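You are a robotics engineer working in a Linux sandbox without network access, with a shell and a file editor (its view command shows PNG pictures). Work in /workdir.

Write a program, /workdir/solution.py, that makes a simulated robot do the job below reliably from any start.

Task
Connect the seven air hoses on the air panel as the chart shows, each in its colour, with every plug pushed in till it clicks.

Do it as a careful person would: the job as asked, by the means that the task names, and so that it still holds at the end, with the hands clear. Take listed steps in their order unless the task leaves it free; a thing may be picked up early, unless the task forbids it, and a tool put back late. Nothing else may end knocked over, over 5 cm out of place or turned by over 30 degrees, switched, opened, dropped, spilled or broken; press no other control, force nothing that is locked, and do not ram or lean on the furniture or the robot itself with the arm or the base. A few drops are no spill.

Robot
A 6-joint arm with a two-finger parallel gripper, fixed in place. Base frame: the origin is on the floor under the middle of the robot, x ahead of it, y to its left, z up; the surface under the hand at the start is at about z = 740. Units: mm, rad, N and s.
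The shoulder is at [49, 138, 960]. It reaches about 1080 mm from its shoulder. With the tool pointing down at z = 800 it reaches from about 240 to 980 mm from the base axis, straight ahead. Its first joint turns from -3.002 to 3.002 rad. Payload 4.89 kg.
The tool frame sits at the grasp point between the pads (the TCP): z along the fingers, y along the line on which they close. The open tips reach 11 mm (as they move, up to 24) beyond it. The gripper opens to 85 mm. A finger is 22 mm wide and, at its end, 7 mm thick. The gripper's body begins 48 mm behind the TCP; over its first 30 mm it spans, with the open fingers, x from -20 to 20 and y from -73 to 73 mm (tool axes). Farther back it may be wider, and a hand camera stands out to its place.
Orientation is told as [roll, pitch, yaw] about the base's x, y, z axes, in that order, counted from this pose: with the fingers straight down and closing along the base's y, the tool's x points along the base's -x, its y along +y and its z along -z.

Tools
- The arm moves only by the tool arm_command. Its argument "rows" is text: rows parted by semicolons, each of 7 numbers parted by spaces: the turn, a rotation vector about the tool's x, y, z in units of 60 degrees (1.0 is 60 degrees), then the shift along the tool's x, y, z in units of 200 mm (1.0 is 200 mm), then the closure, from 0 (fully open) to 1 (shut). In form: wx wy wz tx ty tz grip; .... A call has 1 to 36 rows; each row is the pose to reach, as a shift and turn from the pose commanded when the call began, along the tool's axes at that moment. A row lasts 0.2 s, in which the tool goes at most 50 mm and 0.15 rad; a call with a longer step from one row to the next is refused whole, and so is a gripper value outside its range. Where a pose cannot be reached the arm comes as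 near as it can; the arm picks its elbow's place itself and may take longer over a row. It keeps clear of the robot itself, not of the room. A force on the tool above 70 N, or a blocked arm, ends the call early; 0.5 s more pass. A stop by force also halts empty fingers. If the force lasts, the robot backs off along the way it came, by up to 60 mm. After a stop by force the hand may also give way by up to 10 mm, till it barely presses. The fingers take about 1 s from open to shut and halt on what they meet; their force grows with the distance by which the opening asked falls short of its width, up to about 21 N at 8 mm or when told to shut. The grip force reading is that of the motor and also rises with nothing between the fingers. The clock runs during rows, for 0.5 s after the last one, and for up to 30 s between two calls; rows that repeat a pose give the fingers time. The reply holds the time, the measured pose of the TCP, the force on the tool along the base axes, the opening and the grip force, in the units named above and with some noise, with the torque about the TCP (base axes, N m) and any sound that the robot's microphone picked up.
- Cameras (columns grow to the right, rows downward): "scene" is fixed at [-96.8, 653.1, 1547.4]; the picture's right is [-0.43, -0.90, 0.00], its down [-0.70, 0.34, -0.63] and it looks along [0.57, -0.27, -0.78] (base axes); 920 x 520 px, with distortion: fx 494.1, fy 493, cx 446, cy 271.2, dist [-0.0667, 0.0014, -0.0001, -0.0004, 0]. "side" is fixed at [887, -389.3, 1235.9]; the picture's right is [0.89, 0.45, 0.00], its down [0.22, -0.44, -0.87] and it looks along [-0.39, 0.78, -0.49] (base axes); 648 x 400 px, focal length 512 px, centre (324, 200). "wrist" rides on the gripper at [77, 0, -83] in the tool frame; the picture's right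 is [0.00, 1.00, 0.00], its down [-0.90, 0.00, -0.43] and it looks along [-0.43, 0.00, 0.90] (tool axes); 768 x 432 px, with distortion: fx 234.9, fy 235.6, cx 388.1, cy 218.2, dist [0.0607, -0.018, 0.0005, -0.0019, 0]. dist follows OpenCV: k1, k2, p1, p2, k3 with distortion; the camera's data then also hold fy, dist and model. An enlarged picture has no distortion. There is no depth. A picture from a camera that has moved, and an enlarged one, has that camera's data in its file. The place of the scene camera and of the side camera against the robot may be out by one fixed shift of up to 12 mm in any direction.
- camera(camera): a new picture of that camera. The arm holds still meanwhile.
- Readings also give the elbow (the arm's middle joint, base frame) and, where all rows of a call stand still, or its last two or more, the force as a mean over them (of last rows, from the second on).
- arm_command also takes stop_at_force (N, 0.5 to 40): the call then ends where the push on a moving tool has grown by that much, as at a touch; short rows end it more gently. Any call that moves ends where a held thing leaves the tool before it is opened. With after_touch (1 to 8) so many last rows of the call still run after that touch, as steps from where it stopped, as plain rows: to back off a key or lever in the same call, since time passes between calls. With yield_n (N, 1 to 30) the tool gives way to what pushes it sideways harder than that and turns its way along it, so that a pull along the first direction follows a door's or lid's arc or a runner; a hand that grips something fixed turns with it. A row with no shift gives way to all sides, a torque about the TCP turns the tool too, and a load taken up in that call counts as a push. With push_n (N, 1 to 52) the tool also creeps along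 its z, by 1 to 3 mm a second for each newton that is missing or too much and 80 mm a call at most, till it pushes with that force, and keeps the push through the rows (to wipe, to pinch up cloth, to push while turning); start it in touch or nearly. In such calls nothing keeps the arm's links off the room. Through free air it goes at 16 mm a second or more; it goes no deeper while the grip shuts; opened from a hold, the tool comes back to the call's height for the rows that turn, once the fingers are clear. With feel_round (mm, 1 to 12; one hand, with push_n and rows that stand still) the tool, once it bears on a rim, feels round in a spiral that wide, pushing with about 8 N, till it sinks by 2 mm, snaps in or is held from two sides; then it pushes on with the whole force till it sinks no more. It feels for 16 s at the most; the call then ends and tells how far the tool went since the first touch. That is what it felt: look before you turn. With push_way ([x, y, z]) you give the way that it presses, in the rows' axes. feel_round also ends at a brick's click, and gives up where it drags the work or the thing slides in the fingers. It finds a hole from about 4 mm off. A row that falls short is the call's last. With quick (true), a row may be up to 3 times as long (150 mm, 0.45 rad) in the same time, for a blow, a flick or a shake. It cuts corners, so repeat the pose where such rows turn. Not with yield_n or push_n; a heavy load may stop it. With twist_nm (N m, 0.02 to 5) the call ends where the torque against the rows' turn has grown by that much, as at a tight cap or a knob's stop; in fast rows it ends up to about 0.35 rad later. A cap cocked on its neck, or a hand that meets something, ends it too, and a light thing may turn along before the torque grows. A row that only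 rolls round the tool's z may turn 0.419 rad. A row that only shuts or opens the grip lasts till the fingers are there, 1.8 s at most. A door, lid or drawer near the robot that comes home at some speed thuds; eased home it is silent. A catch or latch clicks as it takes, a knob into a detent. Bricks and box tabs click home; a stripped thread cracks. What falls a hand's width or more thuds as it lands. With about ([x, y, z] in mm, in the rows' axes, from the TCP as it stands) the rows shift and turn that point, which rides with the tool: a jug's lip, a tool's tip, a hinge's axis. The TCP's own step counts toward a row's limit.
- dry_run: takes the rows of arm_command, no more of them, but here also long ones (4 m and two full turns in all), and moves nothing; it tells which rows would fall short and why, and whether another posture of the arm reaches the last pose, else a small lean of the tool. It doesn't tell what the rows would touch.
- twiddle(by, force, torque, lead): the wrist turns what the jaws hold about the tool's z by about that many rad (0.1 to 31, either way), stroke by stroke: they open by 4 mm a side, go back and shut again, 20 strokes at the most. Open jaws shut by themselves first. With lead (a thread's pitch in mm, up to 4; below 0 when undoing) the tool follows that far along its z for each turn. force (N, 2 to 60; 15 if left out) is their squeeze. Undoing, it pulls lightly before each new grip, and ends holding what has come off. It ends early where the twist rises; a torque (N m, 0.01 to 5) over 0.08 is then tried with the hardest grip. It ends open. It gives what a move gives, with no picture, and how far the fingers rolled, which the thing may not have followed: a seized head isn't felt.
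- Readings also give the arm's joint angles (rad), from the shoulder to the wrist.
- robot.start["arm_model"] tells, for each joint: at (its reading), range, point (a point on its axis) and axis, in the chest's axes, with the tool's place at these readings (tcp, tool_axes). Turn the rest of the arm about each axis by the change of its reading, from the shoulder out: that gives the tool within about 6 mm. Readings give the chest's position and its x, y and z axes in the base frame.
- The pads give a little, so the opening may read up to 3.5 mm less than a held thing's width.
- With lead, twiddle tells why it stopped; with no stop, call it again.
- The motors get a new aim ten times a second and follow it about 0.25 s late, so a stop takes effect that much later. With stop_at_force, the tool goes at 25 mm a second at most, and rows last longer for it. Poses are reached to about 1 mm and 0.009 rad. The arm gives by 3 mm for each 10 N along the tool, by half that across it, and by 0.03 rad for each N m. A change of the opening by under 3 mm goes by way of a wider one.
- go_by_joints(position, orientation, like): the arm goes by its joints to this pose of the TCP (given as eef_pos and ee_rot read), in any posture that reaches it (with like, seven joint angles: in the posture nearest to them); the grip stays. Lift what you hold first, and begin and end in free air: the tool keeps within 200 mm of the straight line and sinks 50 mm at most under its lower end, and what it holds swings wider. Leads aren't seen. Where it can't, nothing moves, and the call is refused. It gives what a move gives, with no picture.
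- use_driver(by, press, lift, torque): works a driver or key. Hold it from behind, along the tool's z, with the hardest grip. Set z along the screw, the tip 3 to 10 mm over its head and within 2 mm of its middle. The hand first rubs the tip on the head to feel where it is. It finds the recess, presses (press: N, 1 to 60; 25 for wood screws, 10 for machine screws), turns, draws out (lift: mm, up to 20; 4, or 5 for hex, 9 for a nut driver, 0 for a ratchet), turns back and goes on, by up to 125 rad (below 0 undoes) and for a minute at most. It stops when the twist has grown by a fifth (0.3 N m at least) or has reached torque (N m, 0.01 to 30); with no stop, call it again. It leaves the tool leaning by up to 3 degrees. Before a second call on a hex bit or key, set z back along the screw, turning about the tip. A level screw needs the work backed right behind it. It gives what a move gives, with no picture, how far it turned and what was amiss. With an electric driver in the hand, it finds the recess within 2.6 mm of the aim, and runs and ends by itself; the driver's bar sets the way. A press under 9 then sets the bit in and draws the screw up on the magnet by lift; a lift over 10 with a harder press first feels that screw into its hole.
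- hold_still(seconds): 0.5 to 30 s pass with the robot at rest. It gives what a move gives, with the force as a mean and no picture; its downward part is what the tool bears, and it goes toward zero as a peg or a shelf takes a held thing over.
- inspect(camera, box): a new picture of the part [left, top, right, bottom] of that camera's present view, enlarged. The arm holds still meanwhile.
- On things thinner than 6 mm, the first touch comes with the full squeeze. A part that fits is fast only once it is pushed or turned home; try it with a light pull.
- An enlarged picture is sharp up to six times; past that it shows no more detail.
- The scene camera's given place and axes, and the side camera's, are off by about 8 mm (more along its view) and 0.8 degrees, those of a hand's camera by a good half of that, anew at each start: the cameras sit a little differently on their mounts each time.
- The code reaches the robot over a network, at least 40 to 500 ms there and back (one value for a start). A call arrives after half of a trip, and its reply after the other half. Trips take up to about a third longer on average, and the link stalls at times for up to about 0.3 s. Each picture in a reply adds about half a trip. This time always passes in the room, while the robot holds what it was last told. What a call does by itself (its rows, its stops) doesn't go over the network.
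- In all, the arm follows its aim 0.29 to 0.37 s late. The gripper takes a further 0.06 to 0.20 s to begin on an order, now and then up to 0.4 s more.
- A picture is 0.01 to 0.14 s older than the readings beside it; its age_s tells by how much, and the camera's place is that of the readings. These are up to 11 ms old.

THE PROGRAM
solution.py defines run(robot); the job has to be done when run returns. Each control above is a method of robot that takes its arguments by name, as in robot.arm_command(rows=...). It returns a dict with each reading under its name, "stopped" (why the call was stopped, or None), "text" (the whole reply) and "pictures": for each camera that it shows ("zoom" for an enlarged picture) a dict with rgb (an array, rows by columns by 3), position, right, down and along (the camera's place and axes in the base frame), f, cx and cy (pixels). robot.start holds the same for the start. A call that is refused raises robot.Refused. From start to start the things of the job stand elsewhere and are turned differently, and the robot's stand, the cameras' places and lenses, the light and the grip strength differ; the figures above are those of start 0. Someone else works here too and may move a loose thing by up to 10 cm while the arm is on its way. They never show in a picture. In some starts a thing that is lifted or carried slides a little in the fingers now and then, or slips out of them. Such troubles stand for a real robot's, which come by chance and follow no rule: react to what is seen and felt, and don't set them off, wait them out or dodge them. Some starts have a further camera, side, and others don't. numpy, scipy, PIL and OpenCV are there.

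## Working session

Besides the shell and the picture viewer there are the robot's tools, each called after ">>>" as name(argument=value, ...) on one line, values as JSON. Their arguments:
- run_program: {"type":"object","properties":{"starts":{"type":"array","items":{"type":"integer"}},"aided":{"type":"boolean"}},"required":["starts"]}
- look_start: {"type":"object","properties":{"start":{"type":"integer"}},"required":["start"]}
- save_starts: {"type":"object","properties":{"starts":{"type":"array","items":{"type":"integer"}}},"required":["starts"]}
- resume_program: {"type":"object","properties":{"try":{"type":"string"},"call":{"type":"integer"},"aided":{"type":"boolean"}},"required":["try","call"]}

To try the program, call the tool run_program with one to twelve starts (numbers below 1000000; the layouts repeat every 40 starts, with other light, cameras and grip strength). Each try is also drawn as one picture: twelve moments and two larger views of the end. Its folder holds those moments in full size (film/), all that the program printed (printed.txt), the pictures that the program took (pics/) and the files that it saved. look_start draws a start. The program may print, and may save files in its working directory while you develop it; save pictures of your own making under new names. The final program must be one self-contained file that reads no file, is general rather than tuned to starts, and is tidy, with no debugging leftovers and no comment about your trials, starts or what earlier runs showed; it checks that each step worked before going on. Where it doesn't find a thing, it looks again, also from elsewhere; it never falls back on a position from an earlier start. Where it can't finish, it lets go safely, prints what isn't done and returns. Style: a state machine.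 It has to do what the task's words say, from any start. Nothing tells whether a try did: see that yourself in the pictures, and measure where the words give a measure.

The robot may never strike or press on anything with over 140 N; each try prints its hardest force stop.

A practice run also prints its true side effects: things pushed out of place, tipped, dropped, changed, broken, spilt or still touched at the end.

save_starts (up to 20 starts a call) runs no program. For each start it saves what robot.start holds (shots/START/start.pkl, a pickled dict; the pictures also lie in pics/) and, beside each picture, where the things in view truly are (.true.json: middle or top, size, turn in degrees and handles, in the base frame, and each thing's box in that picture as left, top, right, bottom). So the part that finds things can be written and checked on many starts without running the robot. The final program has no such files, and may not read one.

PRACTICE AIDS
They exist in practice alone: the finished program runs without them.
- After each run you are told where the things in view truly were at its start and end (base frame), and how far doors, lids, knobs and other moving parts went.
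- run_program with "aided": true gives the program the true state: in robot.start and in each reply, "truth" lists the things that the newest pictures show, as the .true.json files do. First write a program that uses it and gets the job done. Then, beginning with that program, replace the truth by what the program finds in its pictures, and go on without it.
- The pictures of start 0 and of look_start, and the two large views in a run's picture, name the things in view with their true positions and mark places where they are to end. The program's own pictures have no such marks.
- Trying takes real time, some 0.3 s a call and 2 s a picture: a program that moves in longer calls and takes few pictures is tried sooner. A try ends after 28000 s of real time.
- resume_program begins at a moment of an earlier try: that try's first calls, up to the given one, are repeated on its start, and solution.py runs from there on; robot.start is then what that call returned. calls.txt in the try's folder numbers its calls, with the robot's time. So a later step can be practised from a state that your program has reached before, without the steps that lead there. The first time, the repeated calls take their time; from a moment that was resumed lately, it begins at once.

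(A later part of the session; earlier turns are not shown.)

>>> run_program(starts=[0,24,9,28,8,35])

```text
start 0: the program ran to its end; ended at 29 s after 20 calls; force stops 0; side effects: none; picture: runs/008_start0/film.png
truly, at the start (base frame, mm): blue air hose middle [221.0, 602.0, 745.0]; blue hose plug middle [314.0, 576.0, 747.0], turned -99.0 degrees; blue hose plug middle [319.0, 619.0, 747.0], turned 160.0 degrees; yellow air hose middle [780.0, 110.0, 744.0]; yellow hose plug middle [689.0, 144.0, 747.0], turned 125.0 degrees; yellow hose plug middle [713.0, 182.0, 747.0], turned 129.0 degrees; blue air hose middle [657.0, 7.0, 744.0]; blue hose plug middle [576.0, 63.0, 747.0], turned 137.0 degrees; blue hose plug middle [608.0, 93.0, 747.0], turned 134.0 degrees; yellow air hose middle [96.0, 529.0, 744.0]; yellow hose plug middle [173.0, 463.0, 747.0], turned 165.0 degrees; yellow hose plug middle [188.0, 504.0, 747.0], turned 140.0 degrees; yellow air hose middle [425.0, 688.0, 744.0]; yellow hose plug middle [515.0, 648.0, 747.0], turned 177.0 degrees; yellow hose plug middle [524.0, 691.0, 747.0], turned 162.0 degrees; blue air hose middle [841.0, 145.0, 744.0]
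truly, at the end (base frame, mm): blue air hose middle [221.0, 602.0, 745.0]; blue hose plug middle [314.0, 576.0, 747.0], turned -99.0 degrees; blue hose plug middle [319.0, 619.0, 747.0], turned 160.0 degrees; yellow air hose middle [780.0, 110.0, 744.0]; yellow hose plug middle [689.0, 144.0, 747.0], turned 125.0 degrees; yellow hose plug middle [713.0, 182.0, 747.0], turned 129.0 degrees; blue air hose middle [657.0, 7.0, 744.0]; blue hose plug middle [576.0, 63.0, 747.0], turned 137.0 degrees; blue hose plug middle [608.0, 93.0, 747.0], turned 134.0 degrees; yellow air hose middle [96.0, 529.0, 744.0]; yellow hose plug middle [173.0, 463.0, 747.0], turned 165.0 degrees; yellow hose plug middle [188.0, 504.0, 747.0], turned 140.0 degrees; yellow air hose middle [425.0, 688.0, 744.0]; yellow hose plug middle [515.0, 648.0, 747.0], turned 177.0 degrees; yellow hose plug middle [524.0, 691.0, 747.0], turned 162.0 degrees; blue air hose middle [841.0, 145.0, 744.0]
[ -1. -78. 290.] [0.7 0.7 1.1] -0.315 -0.316 t 2
[  -0. -172.  225.] [0.6 0.3 1.1] -0.477 -0.476 t 8
[-90. -70. 201.] [-0.2 -0.1 -0.2] 1.39 1.389 t 12
[-48. -31. 125.] [0.8 0.6 0.2] 0.47 0.471 t 15
[ 63. -40. 131.] [0.5 0.1 1. ] -0.805 -0.805 t 19
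[ 70. -84. 207.] [-0.1  0.1  0.7] -1.666 -1.667 t 22
[ 333. -109.  243.] [ 0.6  0.4 -0.4] -0.134 -0.133 t 27
[109. -59. 450.] [1.  0.9 0.8] -0.542 -0.541 t 30
[-352.  -56.  244.] [-1.9  0.8  0.2] 0.257 0.257 t 37
['stopped', 'text', 'clock', 'eef_pos', 'ee_rot', 'wrist_force', 'torque', 'finger_gap', 'finger_force', 'joint angles', 'elbow', "joints allow a turn about the tool's z of", 'chest position', 'chest axes', 'pictures']

start 24: the program ran to its end; ended at 25 s after 18 calls; force stops 0; side effects: none; picture: runs/008_start24/film.png
truly, at the start (base frame, mm): blue air hose middle [532.0, 675.0, 744.0]; blue hose plug middle [585.0, 593.0, 747.0], turned 140.0 degrees; blue hose plug middle [616.0, 624.0, 747.0], turned 135.0 degrees; yellow air hose middle [1012.0, 116.0, 746.0]; yellow hose plug middle [937.0, 178.0, 747.0], turned 55.0 degrees; yellow hose plug middle [971.0, 204.0, 747.0], turned -47.0 degrees; blue air hose middle [934.0, 30.0, 744.0]; blue hose plug middle [849.0, 78.0, 747.0], turned 141.0 degrees; blue hose plug middle [879.0, 110.0, 747.0], turned 138.0 degrees; yellow air hose middle [403.0, 548.0, 744.0]; yellow hose plug middle [463.0, 470.0, 747.0], turned 149.0 degrees; yellow hose plug middle [491.0, 504.0, 747.0], turned 134.0 degrees; yellow air hose middle [577.0, 785.0, 744.0]; yellow hose plug middle [616.0, 695.0, 747.0], turned 135.0 degrees; yellow hose plug middle [651.0, 721.0, 747.0], turned 120.0 degrees; blue air hose middle [1047.0, 158.0, 744.0]
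truly, at the end (base frame, mm): blue air hose middle [532.0, 675.0, 744.0]; blue hose plug middle [585.0, 593.0, 747.0], turned 140.0 degrees; blue hose plug middle [616.0, 624.0, 747.0], turned 135.0 degrees; yellow air hose middle [1012.0, 116.0, 746.0]; yellow hose plug middle [937.0, 178.0, 747.0], turned 55.0 degrees; yellow hose plug middle [971.0, 204.0, 747.0], turned -47.0 degrees; blue air hose middle [934.0, 30.0, 744.0]; blue hose plug middle [849.0, 78.0, 747.0], turned 141.0 degrees; blue hose plug middle [879.0, 110.0, 747.0], turned 138.0 degrees; yellow air hose middle [403.0, 548.0, 744.0]; yellow hose plug middle [463.0, 470.0, 747.0], turned 149.0 degrees; yellow hose plug middle [491.0, 504.0, 747.0], turned 134.0 degrees; yellow air hose middle [577.0, 785.0, 744.0]; yellow hose plug middle [616.0, 695.0, 747.0], turned 135.0 degrees; yellow hose plug middle [651.0, 721.0, 747.0], turned 120.0 degrees; blue air hose middle [1047.0, 158.0, 744.0]
[  2. -79. 289.] [ 0.8 -0.8 -0.8] -0.445 -0.445 t 3
[   1. -173.  224.] [-0.3 -0.2 -0. ] -0.521 -0.52 t 8
[-90. -72. 201.] [-0.5 -0.1 -0.3] 1.161 1.161 t 12
[-47. -34. 125.] [-0.4  0.  -0.7] 0.34 0.34 t 15
[ 64. -41. 130.] [-0.6 -0.5  0.1] -0.865 -0.864 t 18
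[ 71. -82. 207.] [0.4 0.5 0.5] -1.673 -1.674 t 20
unreachable [350, -90, 7] 330 -130 20
[111. -60. 449.] [0.5 0.4 0.2] -0.557 -0.557 t 23
[-349.  -56.  245.] [-0.1 -0.6  0.8] 0.007 0.007 t 28
['stopped', 'text', 'clock', 'eef_pos', 'ee_rot', 'wrist_force', 'torque', 'finger_gap', 'finger_force', 'joint angles', 'elbow', "joints allow a turn about the tool's z of", 'chest position', 'chest axes', 'pictures']

start 9: the program ran to its end; ended at 31 s after 20 calls; force stops 0; side effects: none; picture: runs/008_start9/film.png
truly, at the start (base frame, mm): blue air hose middle [411.0, 537.0, 744.0]; blue hose plug middle [441.0, 443.0, 747.0], turned 125.0 degrees; blue hose plug middle [479.0, 465.0, 747.0], turned 120.0 degrees; yellow air hose middle [882.0, -100.0, 744.0]; yellow hose plug middle [825.0, -20.0, 747.0], turned 119.0 degrees; yellow hose plug middle [866.0, -3.0, 747.0], turned 109.0 degrees; blue air hose middle [780.0, -118.0, 744.0]; blue hose plug middle [713.0, -46.0, 747.0], turned 123.0 degrees; blue hose plug middle [752.0, -24.0, 747.0], turned 121.0 degrees; yellow air hose middle [259.0, 355.0, 744.0]; yellow hose plug middle [336.0, 294.0, 747.0], turned 164.0 degrees; yellow hose plug middle [355.0, 334.0, 747.0], turned 148.0 degrees; yellow air hose middle [494.0, 571.0, 744.0]; yellow hose plug middle [550.0, 489.0, 747.0], turned 146.0 degrees; yellow hose plug middle [580.0, 522.0, 747.0], turned 130.0 degrees; blue air hose middle [988.0, 88.0, 744.0]
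truly, at the end (base frame, mm): blue air hose middle [411.0, 537.0, 744.0]; blue hose plug middle [441.0, 443.0, 747.0], turned 125.0 degrees; blue hose plug middle [479.0, 465.0, 747.0], turned 120.0 degrees; yellow air hose middle [882.0, -100.0, 744.0]; yellow hose plug middle [825.0, -20.0, 747.0], turned 119.0 degrees; yellow hose plug middle [866.0, -3.0, 747.0], turned 109.0 degrees; blue air hose middle [780.0, -118.0, 744.0]; blue hose plug middle [713.0, -46.0, 747.0], turned 123.0 degrees; blue hose plug middle [752.0, -24.0, 747.0], turned 121.0 degrees; yellow air hose middle [259.0, 355.0, 744.0]; yellow hose plug middle [336.0, 294.0, 747.0], turned 164.0 degrees; yellow hose plug middle [355.0, 334.0, 747.0], turned 148.0 degrees; yellow air hose middle [494.0, 571.0, 744.0]; yellow hose plug middle [550.0, 489.0, 747.0], turned 146.0 degrees; yellow hose plug middle [580.0, 522.0, 747.0], turned 130.0 degrees; blue air hose middle [988.0, 88.0, 744.0]
[  1. -78. 291.] [1.3 1.4 1.7] -0.635 -0.635 t 2
[   2. -174.  222.] [ 0.7 -0.2 -0.5] -0.866 -0.864 t 7
[-92. -73. 201.] [-1.3  0.1  0.5] 1.001 1.002 t 11
[-48. -34. 126.] [0.1 0.7 0.5] 0.17 0.169 t 14
[ 65. -42. 129.] [ 0.  -0.4 -0.9] -1.081 -1.08 t 19
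[ 73. -84. 205.] [-0.2 -0.8  0.1] -1.924 -1.925 t 22
[ 332. -112.  243.] [-0.2  0.3 -0. ] -0.306 -0.307 t 27
[112. -60. 448.] [2.4 0.6 0.1] -0.815 -0.813 t 30
[-350.  -56.  244.] [-0.2  1.2  0. ] -0.069 -0.068 t 36
['stopped', 'text', 'clock', 'eef_pos', 'ee_rot', 'wrist_force', 'torque', 'finger_gap', 'finger_force', 'joint angles', 'elbow', "joints allow a turn about the tool's z of", 'chest position', 'chest axes', 'pictures']

start 28: the program ran to its end; ended at 37 s after 20 calls; force stops 0; side effects: none; picture: runs/008_start28/film.png
truly, at the start (base frame, mm): blue air hose middle [375.0, 621.0, 744.0]; blue hose plug middle [419.0, 534.0, 747.0], turned 157.0 degrees; blue hose plug middle [454.0, 561.0, 747.0], turned 147.0 degrees; yellow air hose middle [853.0, 34.0, 744.0]; yellow hose plug middle [788.0, 107.0, 747.0], turned 125.0 degrees; yellow hose plug middle [827.0, 128.0, 747.0], turned 114.0 degrees; blue air hose middle [695.0, -40.0, 743.0]; blue hose plug middle [650.0, 47.0, 747.0], turned 104.0 degrees; blue hose plug middle [692.0, 58.0, 747.0], turned 51.0 degrees; yellow air hose middle [281.0, 530.0, 746.0]; yellow hose plug middle [279.0, 431.0, 747.0], turned 172.0 degrees; yellow hose plug middle [322.0, 441.0, 747.0], turned -82.0 degrees; yellow air hose middle [441.0, 651.0, 744.0]; yellow hose plug middle [497.0, 569.0, 747.0], turned 122.0 degrees; yellow hose plug middle [525.0, 602.0, 747.0], turned 103.0 degrees; blue air hose middle [942.0, 238.0, 744.0]
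truly, at the end (base frame, mm): blue air hose middle [375.0, 621.0, 744.0]; blue hose plug middle [419.0, 534.0, 747.0], turned 157.0 degrees; blue hose plug middle [454.0, 561.0, 747.0], turned 147.0 degrees; yellow air hose middle [853.0, 34.0, 744.0]; yellow hose plug middle [788.0, 107.0, 747.0], turned 125.0 degrees; yellow hose plug middle [827.0, 128.0, 747.0], turned 114.0 degrees; blue air hose middle [695.0, -40.0, 743.0]; blue hose plug middle [650.0, 47.0, 747.0], turned 104.0 degrees; blue hose plug middle [692.0, 58.0, 747.0], turned 51.0 degrees; yellow air hose middle [281.0, 530.0, 746.0]; yellow hose plug middle [279.0, 431.0, 747.0], turned 172.0 degrees; yellow hose plug middle [322.0, 441.0, 747.0], turned -82.0 degrees; yellow air hose middle [441.0, 651.0, 744.0]; yellow hose plug middle [497.0, 569.0, 747.0], turned 122.0 degrees; yellow hose plug middle [525.0, 602.0, 747.0], turned 103.0 degrees; blue air hose middle [942.0, 238.0, 744.0]
[ -3. -79. 290.] [-0.3  1.6  0.5] -0.453 -0.452 t 2
[  -2. -173.  223.] [0.3 1.2 0.3] -0.617 -0.618 t 8
[-92. -68. 201.] [0.9 1.  0.1] 1.209 1.208 t 12
[-48. -33. 125.] [ 1.1 -0.9  0.2] 0.338 0.337 t 15
[ 62. -42. 130.] [0.5 0.  0.1] -0.913 -0.913 t 19
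[ 72. -85. 205.] [ 0.7 -0.7 -0.5] -1.765 -1.765 t 22
[ 332. -111.  244.] [ 0.4 -1.2  0.3] -0.182 -0.182 t 26
[109. -62. 449.] [-0.1 -1.2  0.7] -0.642 -0.641 t 31
[-353.  -57.  243.] [-0.8  0.7 -1.5] 0.091 0.091 t 38
['stopped', 'text', 'clock', 'eef_pos', 'ee_rot', 'wrist_force', 'torque', 'finger_gap', 'finger_force', 'joint angles', 'elbow', "joints allow a turn about the tool's z of", 'chest position', 'chest axes', 'pictures']

start 8: the program ran to its end; ended at 32 s after 20 calls; force stops 0; side effects: none; picture: runs/008_start8/film.png
truly, at the start (base frame, mm): blue air hose middle [336.0, 634.0, 744.0]; blue hose plug middle [395.0, 555.0, 747.0], turned 144.0 degrees; blue hose plug middle [424.0, 588.0, 747.0], turned 139.0 degrees; yellow air hose middle [825.0, 54.0, 744.0]; yellow hose plug middle [754.0, 121.0, 747.0], turned 130.0 degrees; yellow hose plug middle [791.0, 145.0, 747.0], turned 119.0 degrees; blue air hose middle [694.0, -13.0, 744.0]; blue hose plug middle [631.0, 63.0, 747.0], turned 121.0 degrees; blue hose plug middle [670.0, 83.0, 747.0], turned 118.0 degrees; yellow air hose middle [242.0, 536.0, 744.0]; yellow hose plug middle [270.0, 441.0, 747.0], turned 128.0 degrees; yellow hose plug middle [308.0, 463.0, 747.0], turned 113.0 degrees; yellow air hose middle [392.0, 701.0, 744.0]; yellow hose plug middle [447.0, 619.0, 747.0], turned 146.0 degrees; yellow hose plug middle [477.0, 651.0, 747.0], turned 130.0 degrees; blue air hose middle [870.0, 134.0, 744.0]
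truly, at the end (base frame, mm): blue air hose middle [336.0, 634.0, 744.0]; blue hose plug middle [395.0, 555.0, 747.0], turned 144.0 degrees; blue hose plug middle [424.0, 588.0, 747.0], turned 139.0 degrees; yellow air hose middle [825.0, 54.0, 744.0]; yellow hose plug middle [754.0, 121.0, 747.0], turned 130.0 degrees; yellow hose plug middle [791.0, 145.0, 747.0], turned 119.0 degrees; blue air hose middle [694.0, -13.0, 744.0]; blue hose plug middle [631.0, 63.0, 747.0], turned 121.0 degrees; blue hose plug middle [670.0, 83.0, 747.0], turned 118.0 degrees; yellow air hose middle [242.0, 536.0, 744.0]; yellow hose plug middle [270.0, 441.0, 747.0], turned 128.0 degrees; yellow hose plug middle [308.0, 463.0, 747.0], turned 113.0 degrees; yellow air hose middle [392.0, 701.0, 744.0]; yellow hose plug middle [447.0, 619.0, 747.0], turned 146.0 degrees; yellow hose plug middle [477.0, 651.0, 747.0], turned 130.0 degrees; blue air hose middle [870.0, 134.0, 744.0]
[  1. -81. 289.] [0.1 0.2 0.1] -0.356 -0.356 t 3
[   0. -176.  222.] [-0.8 -0.2 -0.1] -0.536 -0.538 t 9
[-92. -71. 200.] [ 0.6 -0.2 -0. ] 1.29 1.29 t 14
[-48. -36. 126.] [ 0.  -0.2  0.6] 0.405 0.405 t 17
[ 65. -43. 130.] [0.3 0.2 0. ] -0.858 -0.857 t 22
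[ 73. -84. 204.] [-0.1  0.4 -0.4] -1.699 -1.7 t 25
[ 332. -113.  243.] [ 0.  -0.1  0.4] -0.136 -0.134 t 31
[110. -62. 448.] [-0.4  0.3  0.6] -0.578 -0.578 t 34
[-349.  -58.  244.] [ 0.1  0.3 -0.2] 0.155 0.155 t 42
['stopped', 'text', 'clock', 'eef_pos', 'ee_rot', 'wrist_force', 'torque', 'finger_gap', 'finger_force', 'joint angles', 'elbow', "joints allow a turn about the tool's z of", 'chest position', 'chest axes', 'pictures']

start 35: the program ran to its end; ended at 31 s after 18 calls; force stops 0; side effects: none; picture: runs/008_start35/film.png
truly, at the start (base frame, mm): blue air hose middle [532.0, 609.0, 744.0]; blue hose plug middle [572.0, 519.0, 747.0], turned 131.0 degrees; blue hose plug middle [607.0, 545.0, 747.0], turned 126.0 degrees; yellow air hose middle [1012.0, 48.0, 744.0]; yellow hose plug middle [922.0, 86.0, 747.0], turned 150.0 degrees; yellow hose plug middle [948.0, 122.0, 747.0], turned 140.0 degrees; blue air hose middle [943.0, -34.0, 744.0]; blue hose plug middle [855.0, 8.0, 747.0], turned 145.0 degrees; blue hose plug middle [882.0, 43.0, 747.0], turned 142.0 degrees; yellow air hose middle [388.0, 490.0, 744.0]; yellow hose plug middle [423.0, 398.0, 747.0], turned 132.0 degrees; yellow hose plug middle [459.0, 422.0, 747.0], turned 117.0 degrees; yellow air hose middle [671.0, 725.0, 744.0]; yellow hose plug middle [722.0, 641.0, 747.0], turned 143.0 degrees; yellow hose plug middle [754.0, 671.0, 747.0], turned 127.0 degrees; blue air hose middle [1065.0, 103.0, 744.0]
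truly, at the end (base frame, mm): blue air hose middle [532.0, 609.0, 744.0]; blue hose plug middle [572.0, 519.0, 747.0], turned 131.0 degrees; blue hose plug middle [607.0, 545.0, 747.0], turned 126.0 degrees; yellow air hose middle [1012.0, 48.0, 744.0]; yellow hose plug middle [922.0, 86.0, 747.0], turned 150.0 degrees; yellow hose plug middle [948.0, 122.0, 747.0], turned 140.0 degrees; blue air hose middle [943.0, -34.0, 744.0]; blue hose plug middle [855.0, 8.0, 747.0], turned 145.0 degrees; blue hose plug middle [882.0, 43.0, 747.0], turned 142.0 degrees; yellow air hose middle [388.0, 490.0, 744.0]; yellow hose plug middle [423.0, 398.0, 747.0], turned 132.0 degrees; yellow hose plug middle [459.0, 422.0, 747.0], turned 117.0 degrees; yellow air hose middle [671.0, 725.0, 744.0]; yellow hose plug middle [722.0, 641.0, 747.0], turned 143.0 degrees; yellow hose plug middle [754.0, 671.0, 747.0], turned 127.0 degrees; blue air hose middle [1065.0, 103.0, 744.0]
[ -2. -79. 290.] [-0.1  0.6  0.4] -0.552 -0.552 t 3
[  -1. -173.  224.] [0.5 0.2 0.7] -0.664 -0.665 t 9
[-91. -69. 201.] [ 0.3 -0.   0.2] 1.06 1.059 t 14
[-49. -33. 125.] [-0.2 -0.4 -0.6] 0.246 0.246 t 17
[ 62. -42. 130.] [ 0.2 -0.1 -0.6] -0.967 -0.965 t 22
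[ 71. -85. 205.] [ 0.4  0.3 -0.4] -1.793 -1.794 t 25
unreachable [350, -90, 7] 330 -130 20
[109. -61. 449.] [0.1 0.1 0.4] -0.67 -0.67 t 30
[-353.  -58.  244.] [-1.8 -0.1 -0.4] -0.063 -0.063 t 36
['stopped', 'text', 'clock', 'eef_pos', 'ee_rot', 'wrist_force', 'torque', 'finger_gap', 'finger_force', 'joint angles', 'elbow', "joints allow a turn about the tool's z of", 'chest position', 'chest axes', 'pictures']
```

```bash
cd /workdir; ls runs
```

```text
003_start0
004_start0
005_start0
006_start0
007_start0
008_start0
008_start24
008_start28
008_start35
008_start8
008_start9
```

```bash
cd /workdir && ls -la . src dev runs && wc -l src/*.py dev/*.py
```

```text
.:
total 64
drwxr-xr-x  9 agent agent  4096 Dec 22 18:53 .
drwxr-xr-x 22 root  root   4096 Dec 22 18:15 ..
drwxr-xr-x  2 agent agent  4096 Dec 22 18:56 dev
drwxr-xr-x  2 agent agent  4096 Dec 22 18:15 pics
drwxr-xr-x 13 agent agent  4096 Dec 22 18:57 runs
drwxr-xr-x 42 agent agent  4096 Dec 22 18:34 shots
-rw-r--r--  1 agent agent 23435 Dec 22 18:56 solution.py
drwxr-xr-x  2 agent agent  4096 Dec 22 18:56 src
drwxr-xr-x  3 agent agent  4096 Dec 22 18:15 start0
drwxr-xr-x  2 agent agent  4096 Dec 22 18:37 view

dev:
total 84
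drwxr-xr-x 2 agent agent  4096 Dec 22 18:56 .
drwxr-xr-x 9 agent agent  4096 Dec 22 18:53 ..
-rw-r--r-- 1 agent agent   569 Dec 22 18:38 X0.pkl
-rw-r--r-- 1 agent agent 11580 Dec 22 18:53 _sol.py
-rw-r--r-- 1 agent agent  3494 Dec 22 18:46 base.py
-rw-r--r-- 1 agent agent   188 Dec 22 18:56 build.py
-rw-r--r-- 1 agent agent   640 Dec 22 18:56 hook.py
-rw-r--r-- 1 agent agent  1946 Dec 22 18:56 lib.py
-rw-r--r-- 1 agent agent  1345 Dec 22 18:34 m2.py
-rw-r--r-- 1 agent agent   279 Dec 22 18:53 mod.py
-rw-r--r-- 1 agent agent   715 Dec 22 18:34 montage.py
-rw-r--r-- 1 agent agent  9739 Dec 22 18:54 panels.pkl
-rw-r--r-- 1 agent agent  2297 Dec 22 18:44 t.py
-rw-r--r-- 1 agent agent   427 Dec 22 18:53 t_panel.py
-rw-r--r-- 1 agent agent   899 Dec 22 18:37 tile.py
-rw-r--r-- 1 agent agent  2831 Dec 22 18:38 tri0.py
-rw-r--r-- 1 agent agent  1307 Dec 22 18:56 x_cal.py

runs:
total 52
drwxr-xr-x 13 agent agent 4096 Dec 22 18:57 .
drwxr-xr-x  9 agent agent 4096 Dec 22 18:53 ..
drwxr-xr-x  4 agent agent 4096 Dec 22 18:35 003_start0
drwxr-xr-x  4 agent agent 4096 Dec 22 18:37 004_start0
drwxr-xr-x  4 agent agent 4096 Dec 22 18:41 005_start0
drwxr-xr-x  4 agent agent 4096 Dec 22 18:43 006_start0
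drwxr-xr-x  4 agent agent 4096 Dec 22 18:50 007_start0
drwxr-xr-x  4 agent agent 4096 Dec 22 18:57 008_start0
drwxr-xr-x  4 agent agent 4096 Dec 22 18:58 008_start24
drwxr-xr-x  4 agent agent 4096 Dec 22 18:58 008_start28
drwxr-xr-x  4 agent agent 4096 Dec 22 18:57 008_start35
drwxr-xr-x  4 agent agent 4096 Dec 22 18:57 008_start8
drwxr-xr-x  4 agent agent 4096 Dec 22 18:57 008_start9

src:
total 36
drwxr-xr-x 2 agent agent 4096 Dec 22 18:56 .
drwxr-xr-x 9 agent agent 4096 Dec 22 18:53 ..
-rw-r--r-- 1 agent agent 6086 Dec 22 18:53 a_geom.py
-rw-r--r-- 1 agent agent 5494 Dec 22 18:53 b_panel.py
-rw-r--r-- 1 agent agent 9908 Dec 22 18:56 c_arm.py
  167 src/a_geom.py
  108 src/b_panel.py
  183 src/c_arm.py
  275 dev/_sol.py
   62 dev/base.py
    5 dev/build.py
   13 dev/hook.py
   33 dev/lib.py
   24 dev/m2.py
    6 dev/mod.py
   12 dev/montage.py
   36 dev/t.py
   10 dev/t_panel.py
   19 dev/tile.py
   48 dev/tri0.py
   17 dev/x_cal.py
 1018 total
```

```bash
cd /workdir && cat src/a_geom.py src/b_panel.py
```

```text
"""Connects the seven air hoses of the air panel as its chart shows.

Lengths are in mm, angles in rad, forces in N. The panel's frame has its origin on the bench
under socket 4, u along the numbered row (1 to 7), v toward the chart and z up.
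"""
import itertools
from dataclasses import dataclass, field

import cv2
import numpy as np
from scipy.optimize import least_squares
from scipy.spatial import cKDTree
from scipy.spatial.transform import Rotation

# ------------------------------------------------------------------ the things of the job

BENCH_Z = 740.0
NUMBERS, LETTERS = "1234567", "ABCDEFG"
COLOURS = ("blue", "yellow", "red")
SOCKETS = {name: np.array([34.0 * (i - 3), 0.0, 48.5]) for i, name in enumerate(NUMBERS)}
SOCKETS.update({name: np.array([u, -106.0, 44.5])
                for name, u in zip(LETTERS, (-168.0, -126.0, -62.0, 30.0, 86.0, 124.0, 176.0))})
BORE_RADIUS, RING_RADIUS = 4.8, 9.5
PLATE_TOP = 10.0
# Solid parts of the panel: u from, u to, v from, v to, height, brightness seen from above.
PANEL_PARTS = (
    (-200, 200, -200, 48, PLATE_TOP, 0.8), (-192, 192, -85, -18, 35, 1.0),
    (-148, 148, 0, 18, 32, 0.7), (-123, 123, -15, 42, 39, 0.8), (-116, 116, 17, 42, 52, 0.15),
    (-184, -110, -122, -90, 36, 0.25), (-178, -116, -180, -122, 36, 0.45),
    (-96, 44, -120, -92, 36, 0.55), (-76, -48, -120, -92, 36, 0.25), (16, 44, -120, -92, 36, 0.25),
    (71, 139, -140, -90, 36, 0.15), (80, 130, -178, -140, 30, 0.8),
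    (163, 189, -119, -93, 36, 0.25), (169, 183, -168, -119, 30, 0.55))

UP = np.array([0.0, 0.0, 1.0])
TOOL_DOWN = np.diag([-1.0, 1.0, -1.0])


# ------------------------------------------------------------------ geometry

def unit(v):
    v = np.asarray(v, float)
    return v / np.maximum(np.linalg.norm(v, axis=-1, keepdims=True), 1e-12)


def turn(axis, angle):
    return Rotation.from_rotvec(np.asarray(axis, float) * angle).as_matrix()


def heading(angle):
    return np.array([np.cos(angle), np.sin(angle), 0.0])


def azimuth(v):
    return float(np.arctan2(v[1], v[0]))


def wrap(angle):
    return (angle + np.pi) % (2 * np.pi) - np.pi


def angle_between(a, b):
    return float(np.arccos(np.clip(unit(a) @ unit(b), -1, 1)))


def axes_from(z, x):
    """Right-handed axes with this z, and x as near to the given one as can be."""
    z = unit(z)
    x = unit(x - z * (x @ z))
    return np.array([x, np.cross(z, x), z]).T


@dataclass
class Pose:
    p: np.ndarray
    R: np.ndarray

    def apply(self, points):
        return np.asarray(points, float) @ self.R.T + self.p

    def local(self, points):
        return (np.asarray(points, float) - self.p) @ self.R

    def shifted(self, by):
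        return Pose(self.p + by, self.R)

    @property
    def yaw(self):
        return azimuth(self.R[:, 0])


def upright(x, y, z, yaw):
    return Pose(np.array([x, y, z], float), turn(UP, yaw))


# ------------------------------------------------------------------ pictures

class View:
    """A picture with its camera; `mount` corrects the camera's place and axes."""

    def __init__(self, picture, mount=None, gains=None):
        self.rgb = np.ascontiguousarray(picture["rgb"][..., :3])
        self.given = Pose(np.array(picture["position"], float),
                          axes_from(np.array(picture["along"], float), np.array(picture["right"], float)))
        self.focal = np.array([picture["f"], picture.get("fy", picture["f"])], float)
        self.centre = np.array([picture["cx"], picture["cy"]], float)
        self.dist = np.array(picture.get("dist", np.zeros(5)), float)
        self.size = np.array(self.rgb.shape[1::-1])
        self.gains = np.ones(3, np.float32) if gains is None else gains
        self.cache = {}
        self.remount(np.zeros(6) if mount is None else mount)

    def remount(self, mount):
        self.pose = Pose(self.given.apply(mount[:3]), self.given.R @ turn(mount[3:6], 1.0))

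    def project(self, points):
        """Pixels of the points; those behind or far beside the camera land outside the picture."""
        d = self.pose.local(points)
        depth = np.maximum(d[..., 2], 1e-3)
        x, y = d[..., 0] / depth, d[..., 1] / depth
        r2 = x * x + y * y
        if self.dist.any():
            k1, k2, p1, p2, _ = self.dist
            r = np.minimum(r2, 3.6)
            gain = 1 + k1 * r + k2 * r * r
            x, y = (x * gain + (2 * p1 * x * y + p2 * (r + 2 * x * x)) * (r2 < 3.6),
                    y * gain + (2 * p2 * x * y + p1 * (r + 2 * y * y)) * (r2 < 3.6))
        return np.clip(np.stack([x, y], -1) * self.focal + self.centre, -3e4, 3e4)

    def rays(self, pixels):
        q = (np.asarray(pixels, float).reshape(-1, 2) - self.centre) / self.focal
        if self.dist.any():
            q = cv2.undistortPoints(q[:, None], np.eye(3), self.dist)[:, 0]
        return unit(np.c_[q, np.ones(len(q))]) @ self.pose.R.T

    def inside(self, pixels, margin=0):
        return np.all((pixels >= margin) & (pixels <= self.size - 1 - margin), axis=-1)

    def pixels_per_mm(self, point):
        return self.focal[0] / max(self.pose.local(point)[2], 1.0)

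    def sample(self, image, points):
        return read_pixels(image, self.project(points))

    def balanced(self):
        if "balanced" not in self.cache:
            self.cache["balanced"] = self.rgb.astype(np.float32) * self.gains
        return self.cache["balanced"]


def read_pixels(image, pixels):
    """The image's values at fractional pixels of any array shape; zero outside."""
    flat = np.asarray(pixels, np.float32).reshape(-1, 2)
    padded = np.zeros((-(-max(len(flat), 1) // 1024) * 1024, 2), np.float32)
    padded[:len(flat)] = flat
    values = cv2.remap(image, padded.reshape(-1, 1024, 2), None, cv2.INTER_LINEAR)
    return values.reshape(len(padded), -1)[:len(flat)].reshape(np.shape(pixels)[:-1] + image.shape[2:])


def grid(xs, ys, z):
    gx, gy = np.meshgrid(xs, ys)
    return np.stack([gx, gy, np.full(gx.shape, float(z))], -1)


def brassiness(rgb):
    r, g, b = np.moveaxis(rgb, -1, 0)
    return (np.minimum(r, 1.25 * g) - b) / (np.maximum(r, b) + 25)


# ------------------------------------------------------------------ finding the panel

def panel_pattern(cell, yaw):
    """The panel seen from above: its brightness, its brass, and where the pattern counts."""
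    span = np.arange(-250, 250 + cell / 2, cell)
    u, v, _ = np.moveaxis(grid(span, span, 0) @ turn(UP, yaw) + [0, -75, 0], -1, 0)
    light = np.full(u.shape, 0.45, np.float32)
    for u0, u1, v0, v1, _, shade in PANEL_PARTS:
        light[(u > u0) & (u < u1) & (v > v0) & (v < v1)] = shade
    brass = np.zeros(u.shape, np.float32)
    for s in SOCKETS.values():
        brass += np.exp(-((u - s[0]) ** 2 + (v - s[1]) ** 2) / 130)
    area = (np.abs(u) < 205) & (v > -185) & (v < 55)
    return light, brass, area.astype(np.float32)


def correlation(image, pattern, area):
    pattern = (pattern - np.average(pattern, weights=area)) * area
    total = cv2.matchTemplate(image, area, cv2.TM_CCORR)
    spread = cv2.matchTemplate(image * image, area, cv2.TM_CCORR) - total ** 2 / area.sum()
    return (cv2.matchTemplate(image, pattern, cv2.TM_CCORR)
            / np.sqrt((np.maximum(spread, 0) + 1e-4 * area.sum()) * (pattern ** 2).sum()))


def match_panel(view, middle, reach, yaws, cell):
    """The best place for the panel within `reach` of `middle`, and how well it matches (0 to 1)."""
    span = np.arange(-reach - 250, reach + 250 + cell / 2, cell / 2)
    top = view.sample(view.balanced(), grid(middle[0] + span, middle[1] + span, BENCH_Z + 42))
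    brass = np.clip(brassiness(top) - cv2.blur(brassiness(top), (int(40 / cell) * 2 + 1,) * 2), 0, None)
    light, brass = (cv2.GaussianBlur(image.astype(np.float32), (0, 0), 1.5)[::2, ::2].copy()
                    for image in (top.mean(-1) / 255, brass))
    best = (-1.0, None)
    for yaw in yaws:
        want_light, want_brass, area = panel_pattern(cell, yaw)
        score = (correlation(light, want_light, area) + correlation(brass, want_brass, area)) / 2
        row, col = np.unravel_index(score.argmax(), score.shape)
        if score[row, col] > best[0]:
            found = upright(middle[0] - reach + col * cell, middle[1] - reach + row * cell, BENCH_Z, yaw)
            best = (float(score[row, col]), Pose(found.apply([0, 75, 0]), found.R))
    return best


def find_panel(view):
    """Searches all the bench within the arm's reach."""
    _, rough = match_panel(view, np.zeros(2), 1000, np.radians(np.arange(0, 360, 5)), 10)
    return refind_panel(view, rough, 30, 6)


def refind_panel(view, panel, reach, degrees):
    yaws = panel.yaw + np.radians(np.arange(-degrees, degrees + 0.1, 0.75))
    return match_panel(view, panel.apply([0, -75, 0]), reach, yaws, 2.5)


def measure_socket(view, near, reach):
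    """The pixel of the middle of a socket's bore, or None where it isn't seen cleanly."""
    scale = view.pixels_per_mm(near)
    if not view.inside(view.project(near), (RING_RADIUS + 2) * scale):
        return None
    if "brass" not in view.cache:
        view.cache["brass"] = brassiness(view.balanced()).astype(np.float32)
    brass = view.cache["brass"]
    angles = np.linspace(0, 2 * np.pi, 36, endpoint=False)
    ring = np.c_[np.cos(angles), np.sin(angles), 0 * angles]
    span = np.arange(-reach, reach + 0.1, 0.6)
    spots = (near + grid(span, span, 0)).reshape(-1, 1, 3)
    rise = (view.sample(brass, spots + ring[::2] * (BORE_RADIUS + 1.6))
            - view.sample(brass, spots + ring[::2] * (BORE_RADIUS - 1.6)))
    middle = spots[(rise.mean(1) - 0.7 * rise.std(1)).argmax(), 0]
    radii = np.linspace(BORE_RADIUS - 2, BORE_RADIUS + 2, 33)
    for _ in range(3):
        profile = view.sample(brass, middle + ring[:, None] * radii[:, None])
        slope = np.clip(np.diff(profile, axis=1), 0, None) ** 2
        edge = (slope * (radii[1:] + radii[:-1]) / 2).sum(1) / (slope.sum(1) + 1e-12)
        terms = np.c_[ring[:, :2], np.ones(len(ring))]
        fit = np.linalg.lstsq(terms, edge, rcond=None)[0]
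        middle = middle + [fit[0], fit[1], 0]
    contrast = profile[:, -4:].mean(1) - profile[:, :4].mean(1)
    clean = (np.std(terms @ fit - edge) < 0.2 and abs(fit[2] - BORE_RADIUS) < 0.6
             and contrast.min() > 0.08)
    return view.project(middle) if clean else None


def fit_panel(sightings, panel, mount):
    """The panel's pose and the hand camera's mounting error that explain the sockets seen.

    `sightings` lists (view, socket name, pixel). Also returns each sighting's error in mm.
    """
    views = list({id(view): view for view, _, _ in sightings}.values())
    groups = [[i for i, s in enumerate(sightings) if s[0] is view] for view in views]
    sockets = np.array([SOCKETS[name] for _, name, _ in sightings])
    pixels = np.array([pixel for _, _, pixel in sightings])
    scale = np.array([view.pixels_per_mm(panel.apply(SOCKETS[name])) for view, name, _ in sightings])

    def errors(x):
        places, error = upright(*x[:4]).apply(sockets), np.zeros_like(pixels)
        for view, members in zip(views, groups):
            view.remount(x[4:])
            error[members] = (view.project(places[members]) - pixels[members]) / scale[members, None]
        return error

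    def misfit(x):
        return np.r_[errors(x).ravel(), x[4:7] / 60, x[7:] * 10, (x[2] - BENCH_Z) / 100]

    x = least_squares(misfit, np.r_[panel.p, panel.yaw, mount], loss="soft_l1", f_scale=0.2,
                      x_scale=[1, 1, 1, 0.005, 1, 1, 1, 0.005, 0.005, 0.005]).x
    return upright(*x[:4]), x[4:], np.linalg.norm(errors(x), axis=1)
```

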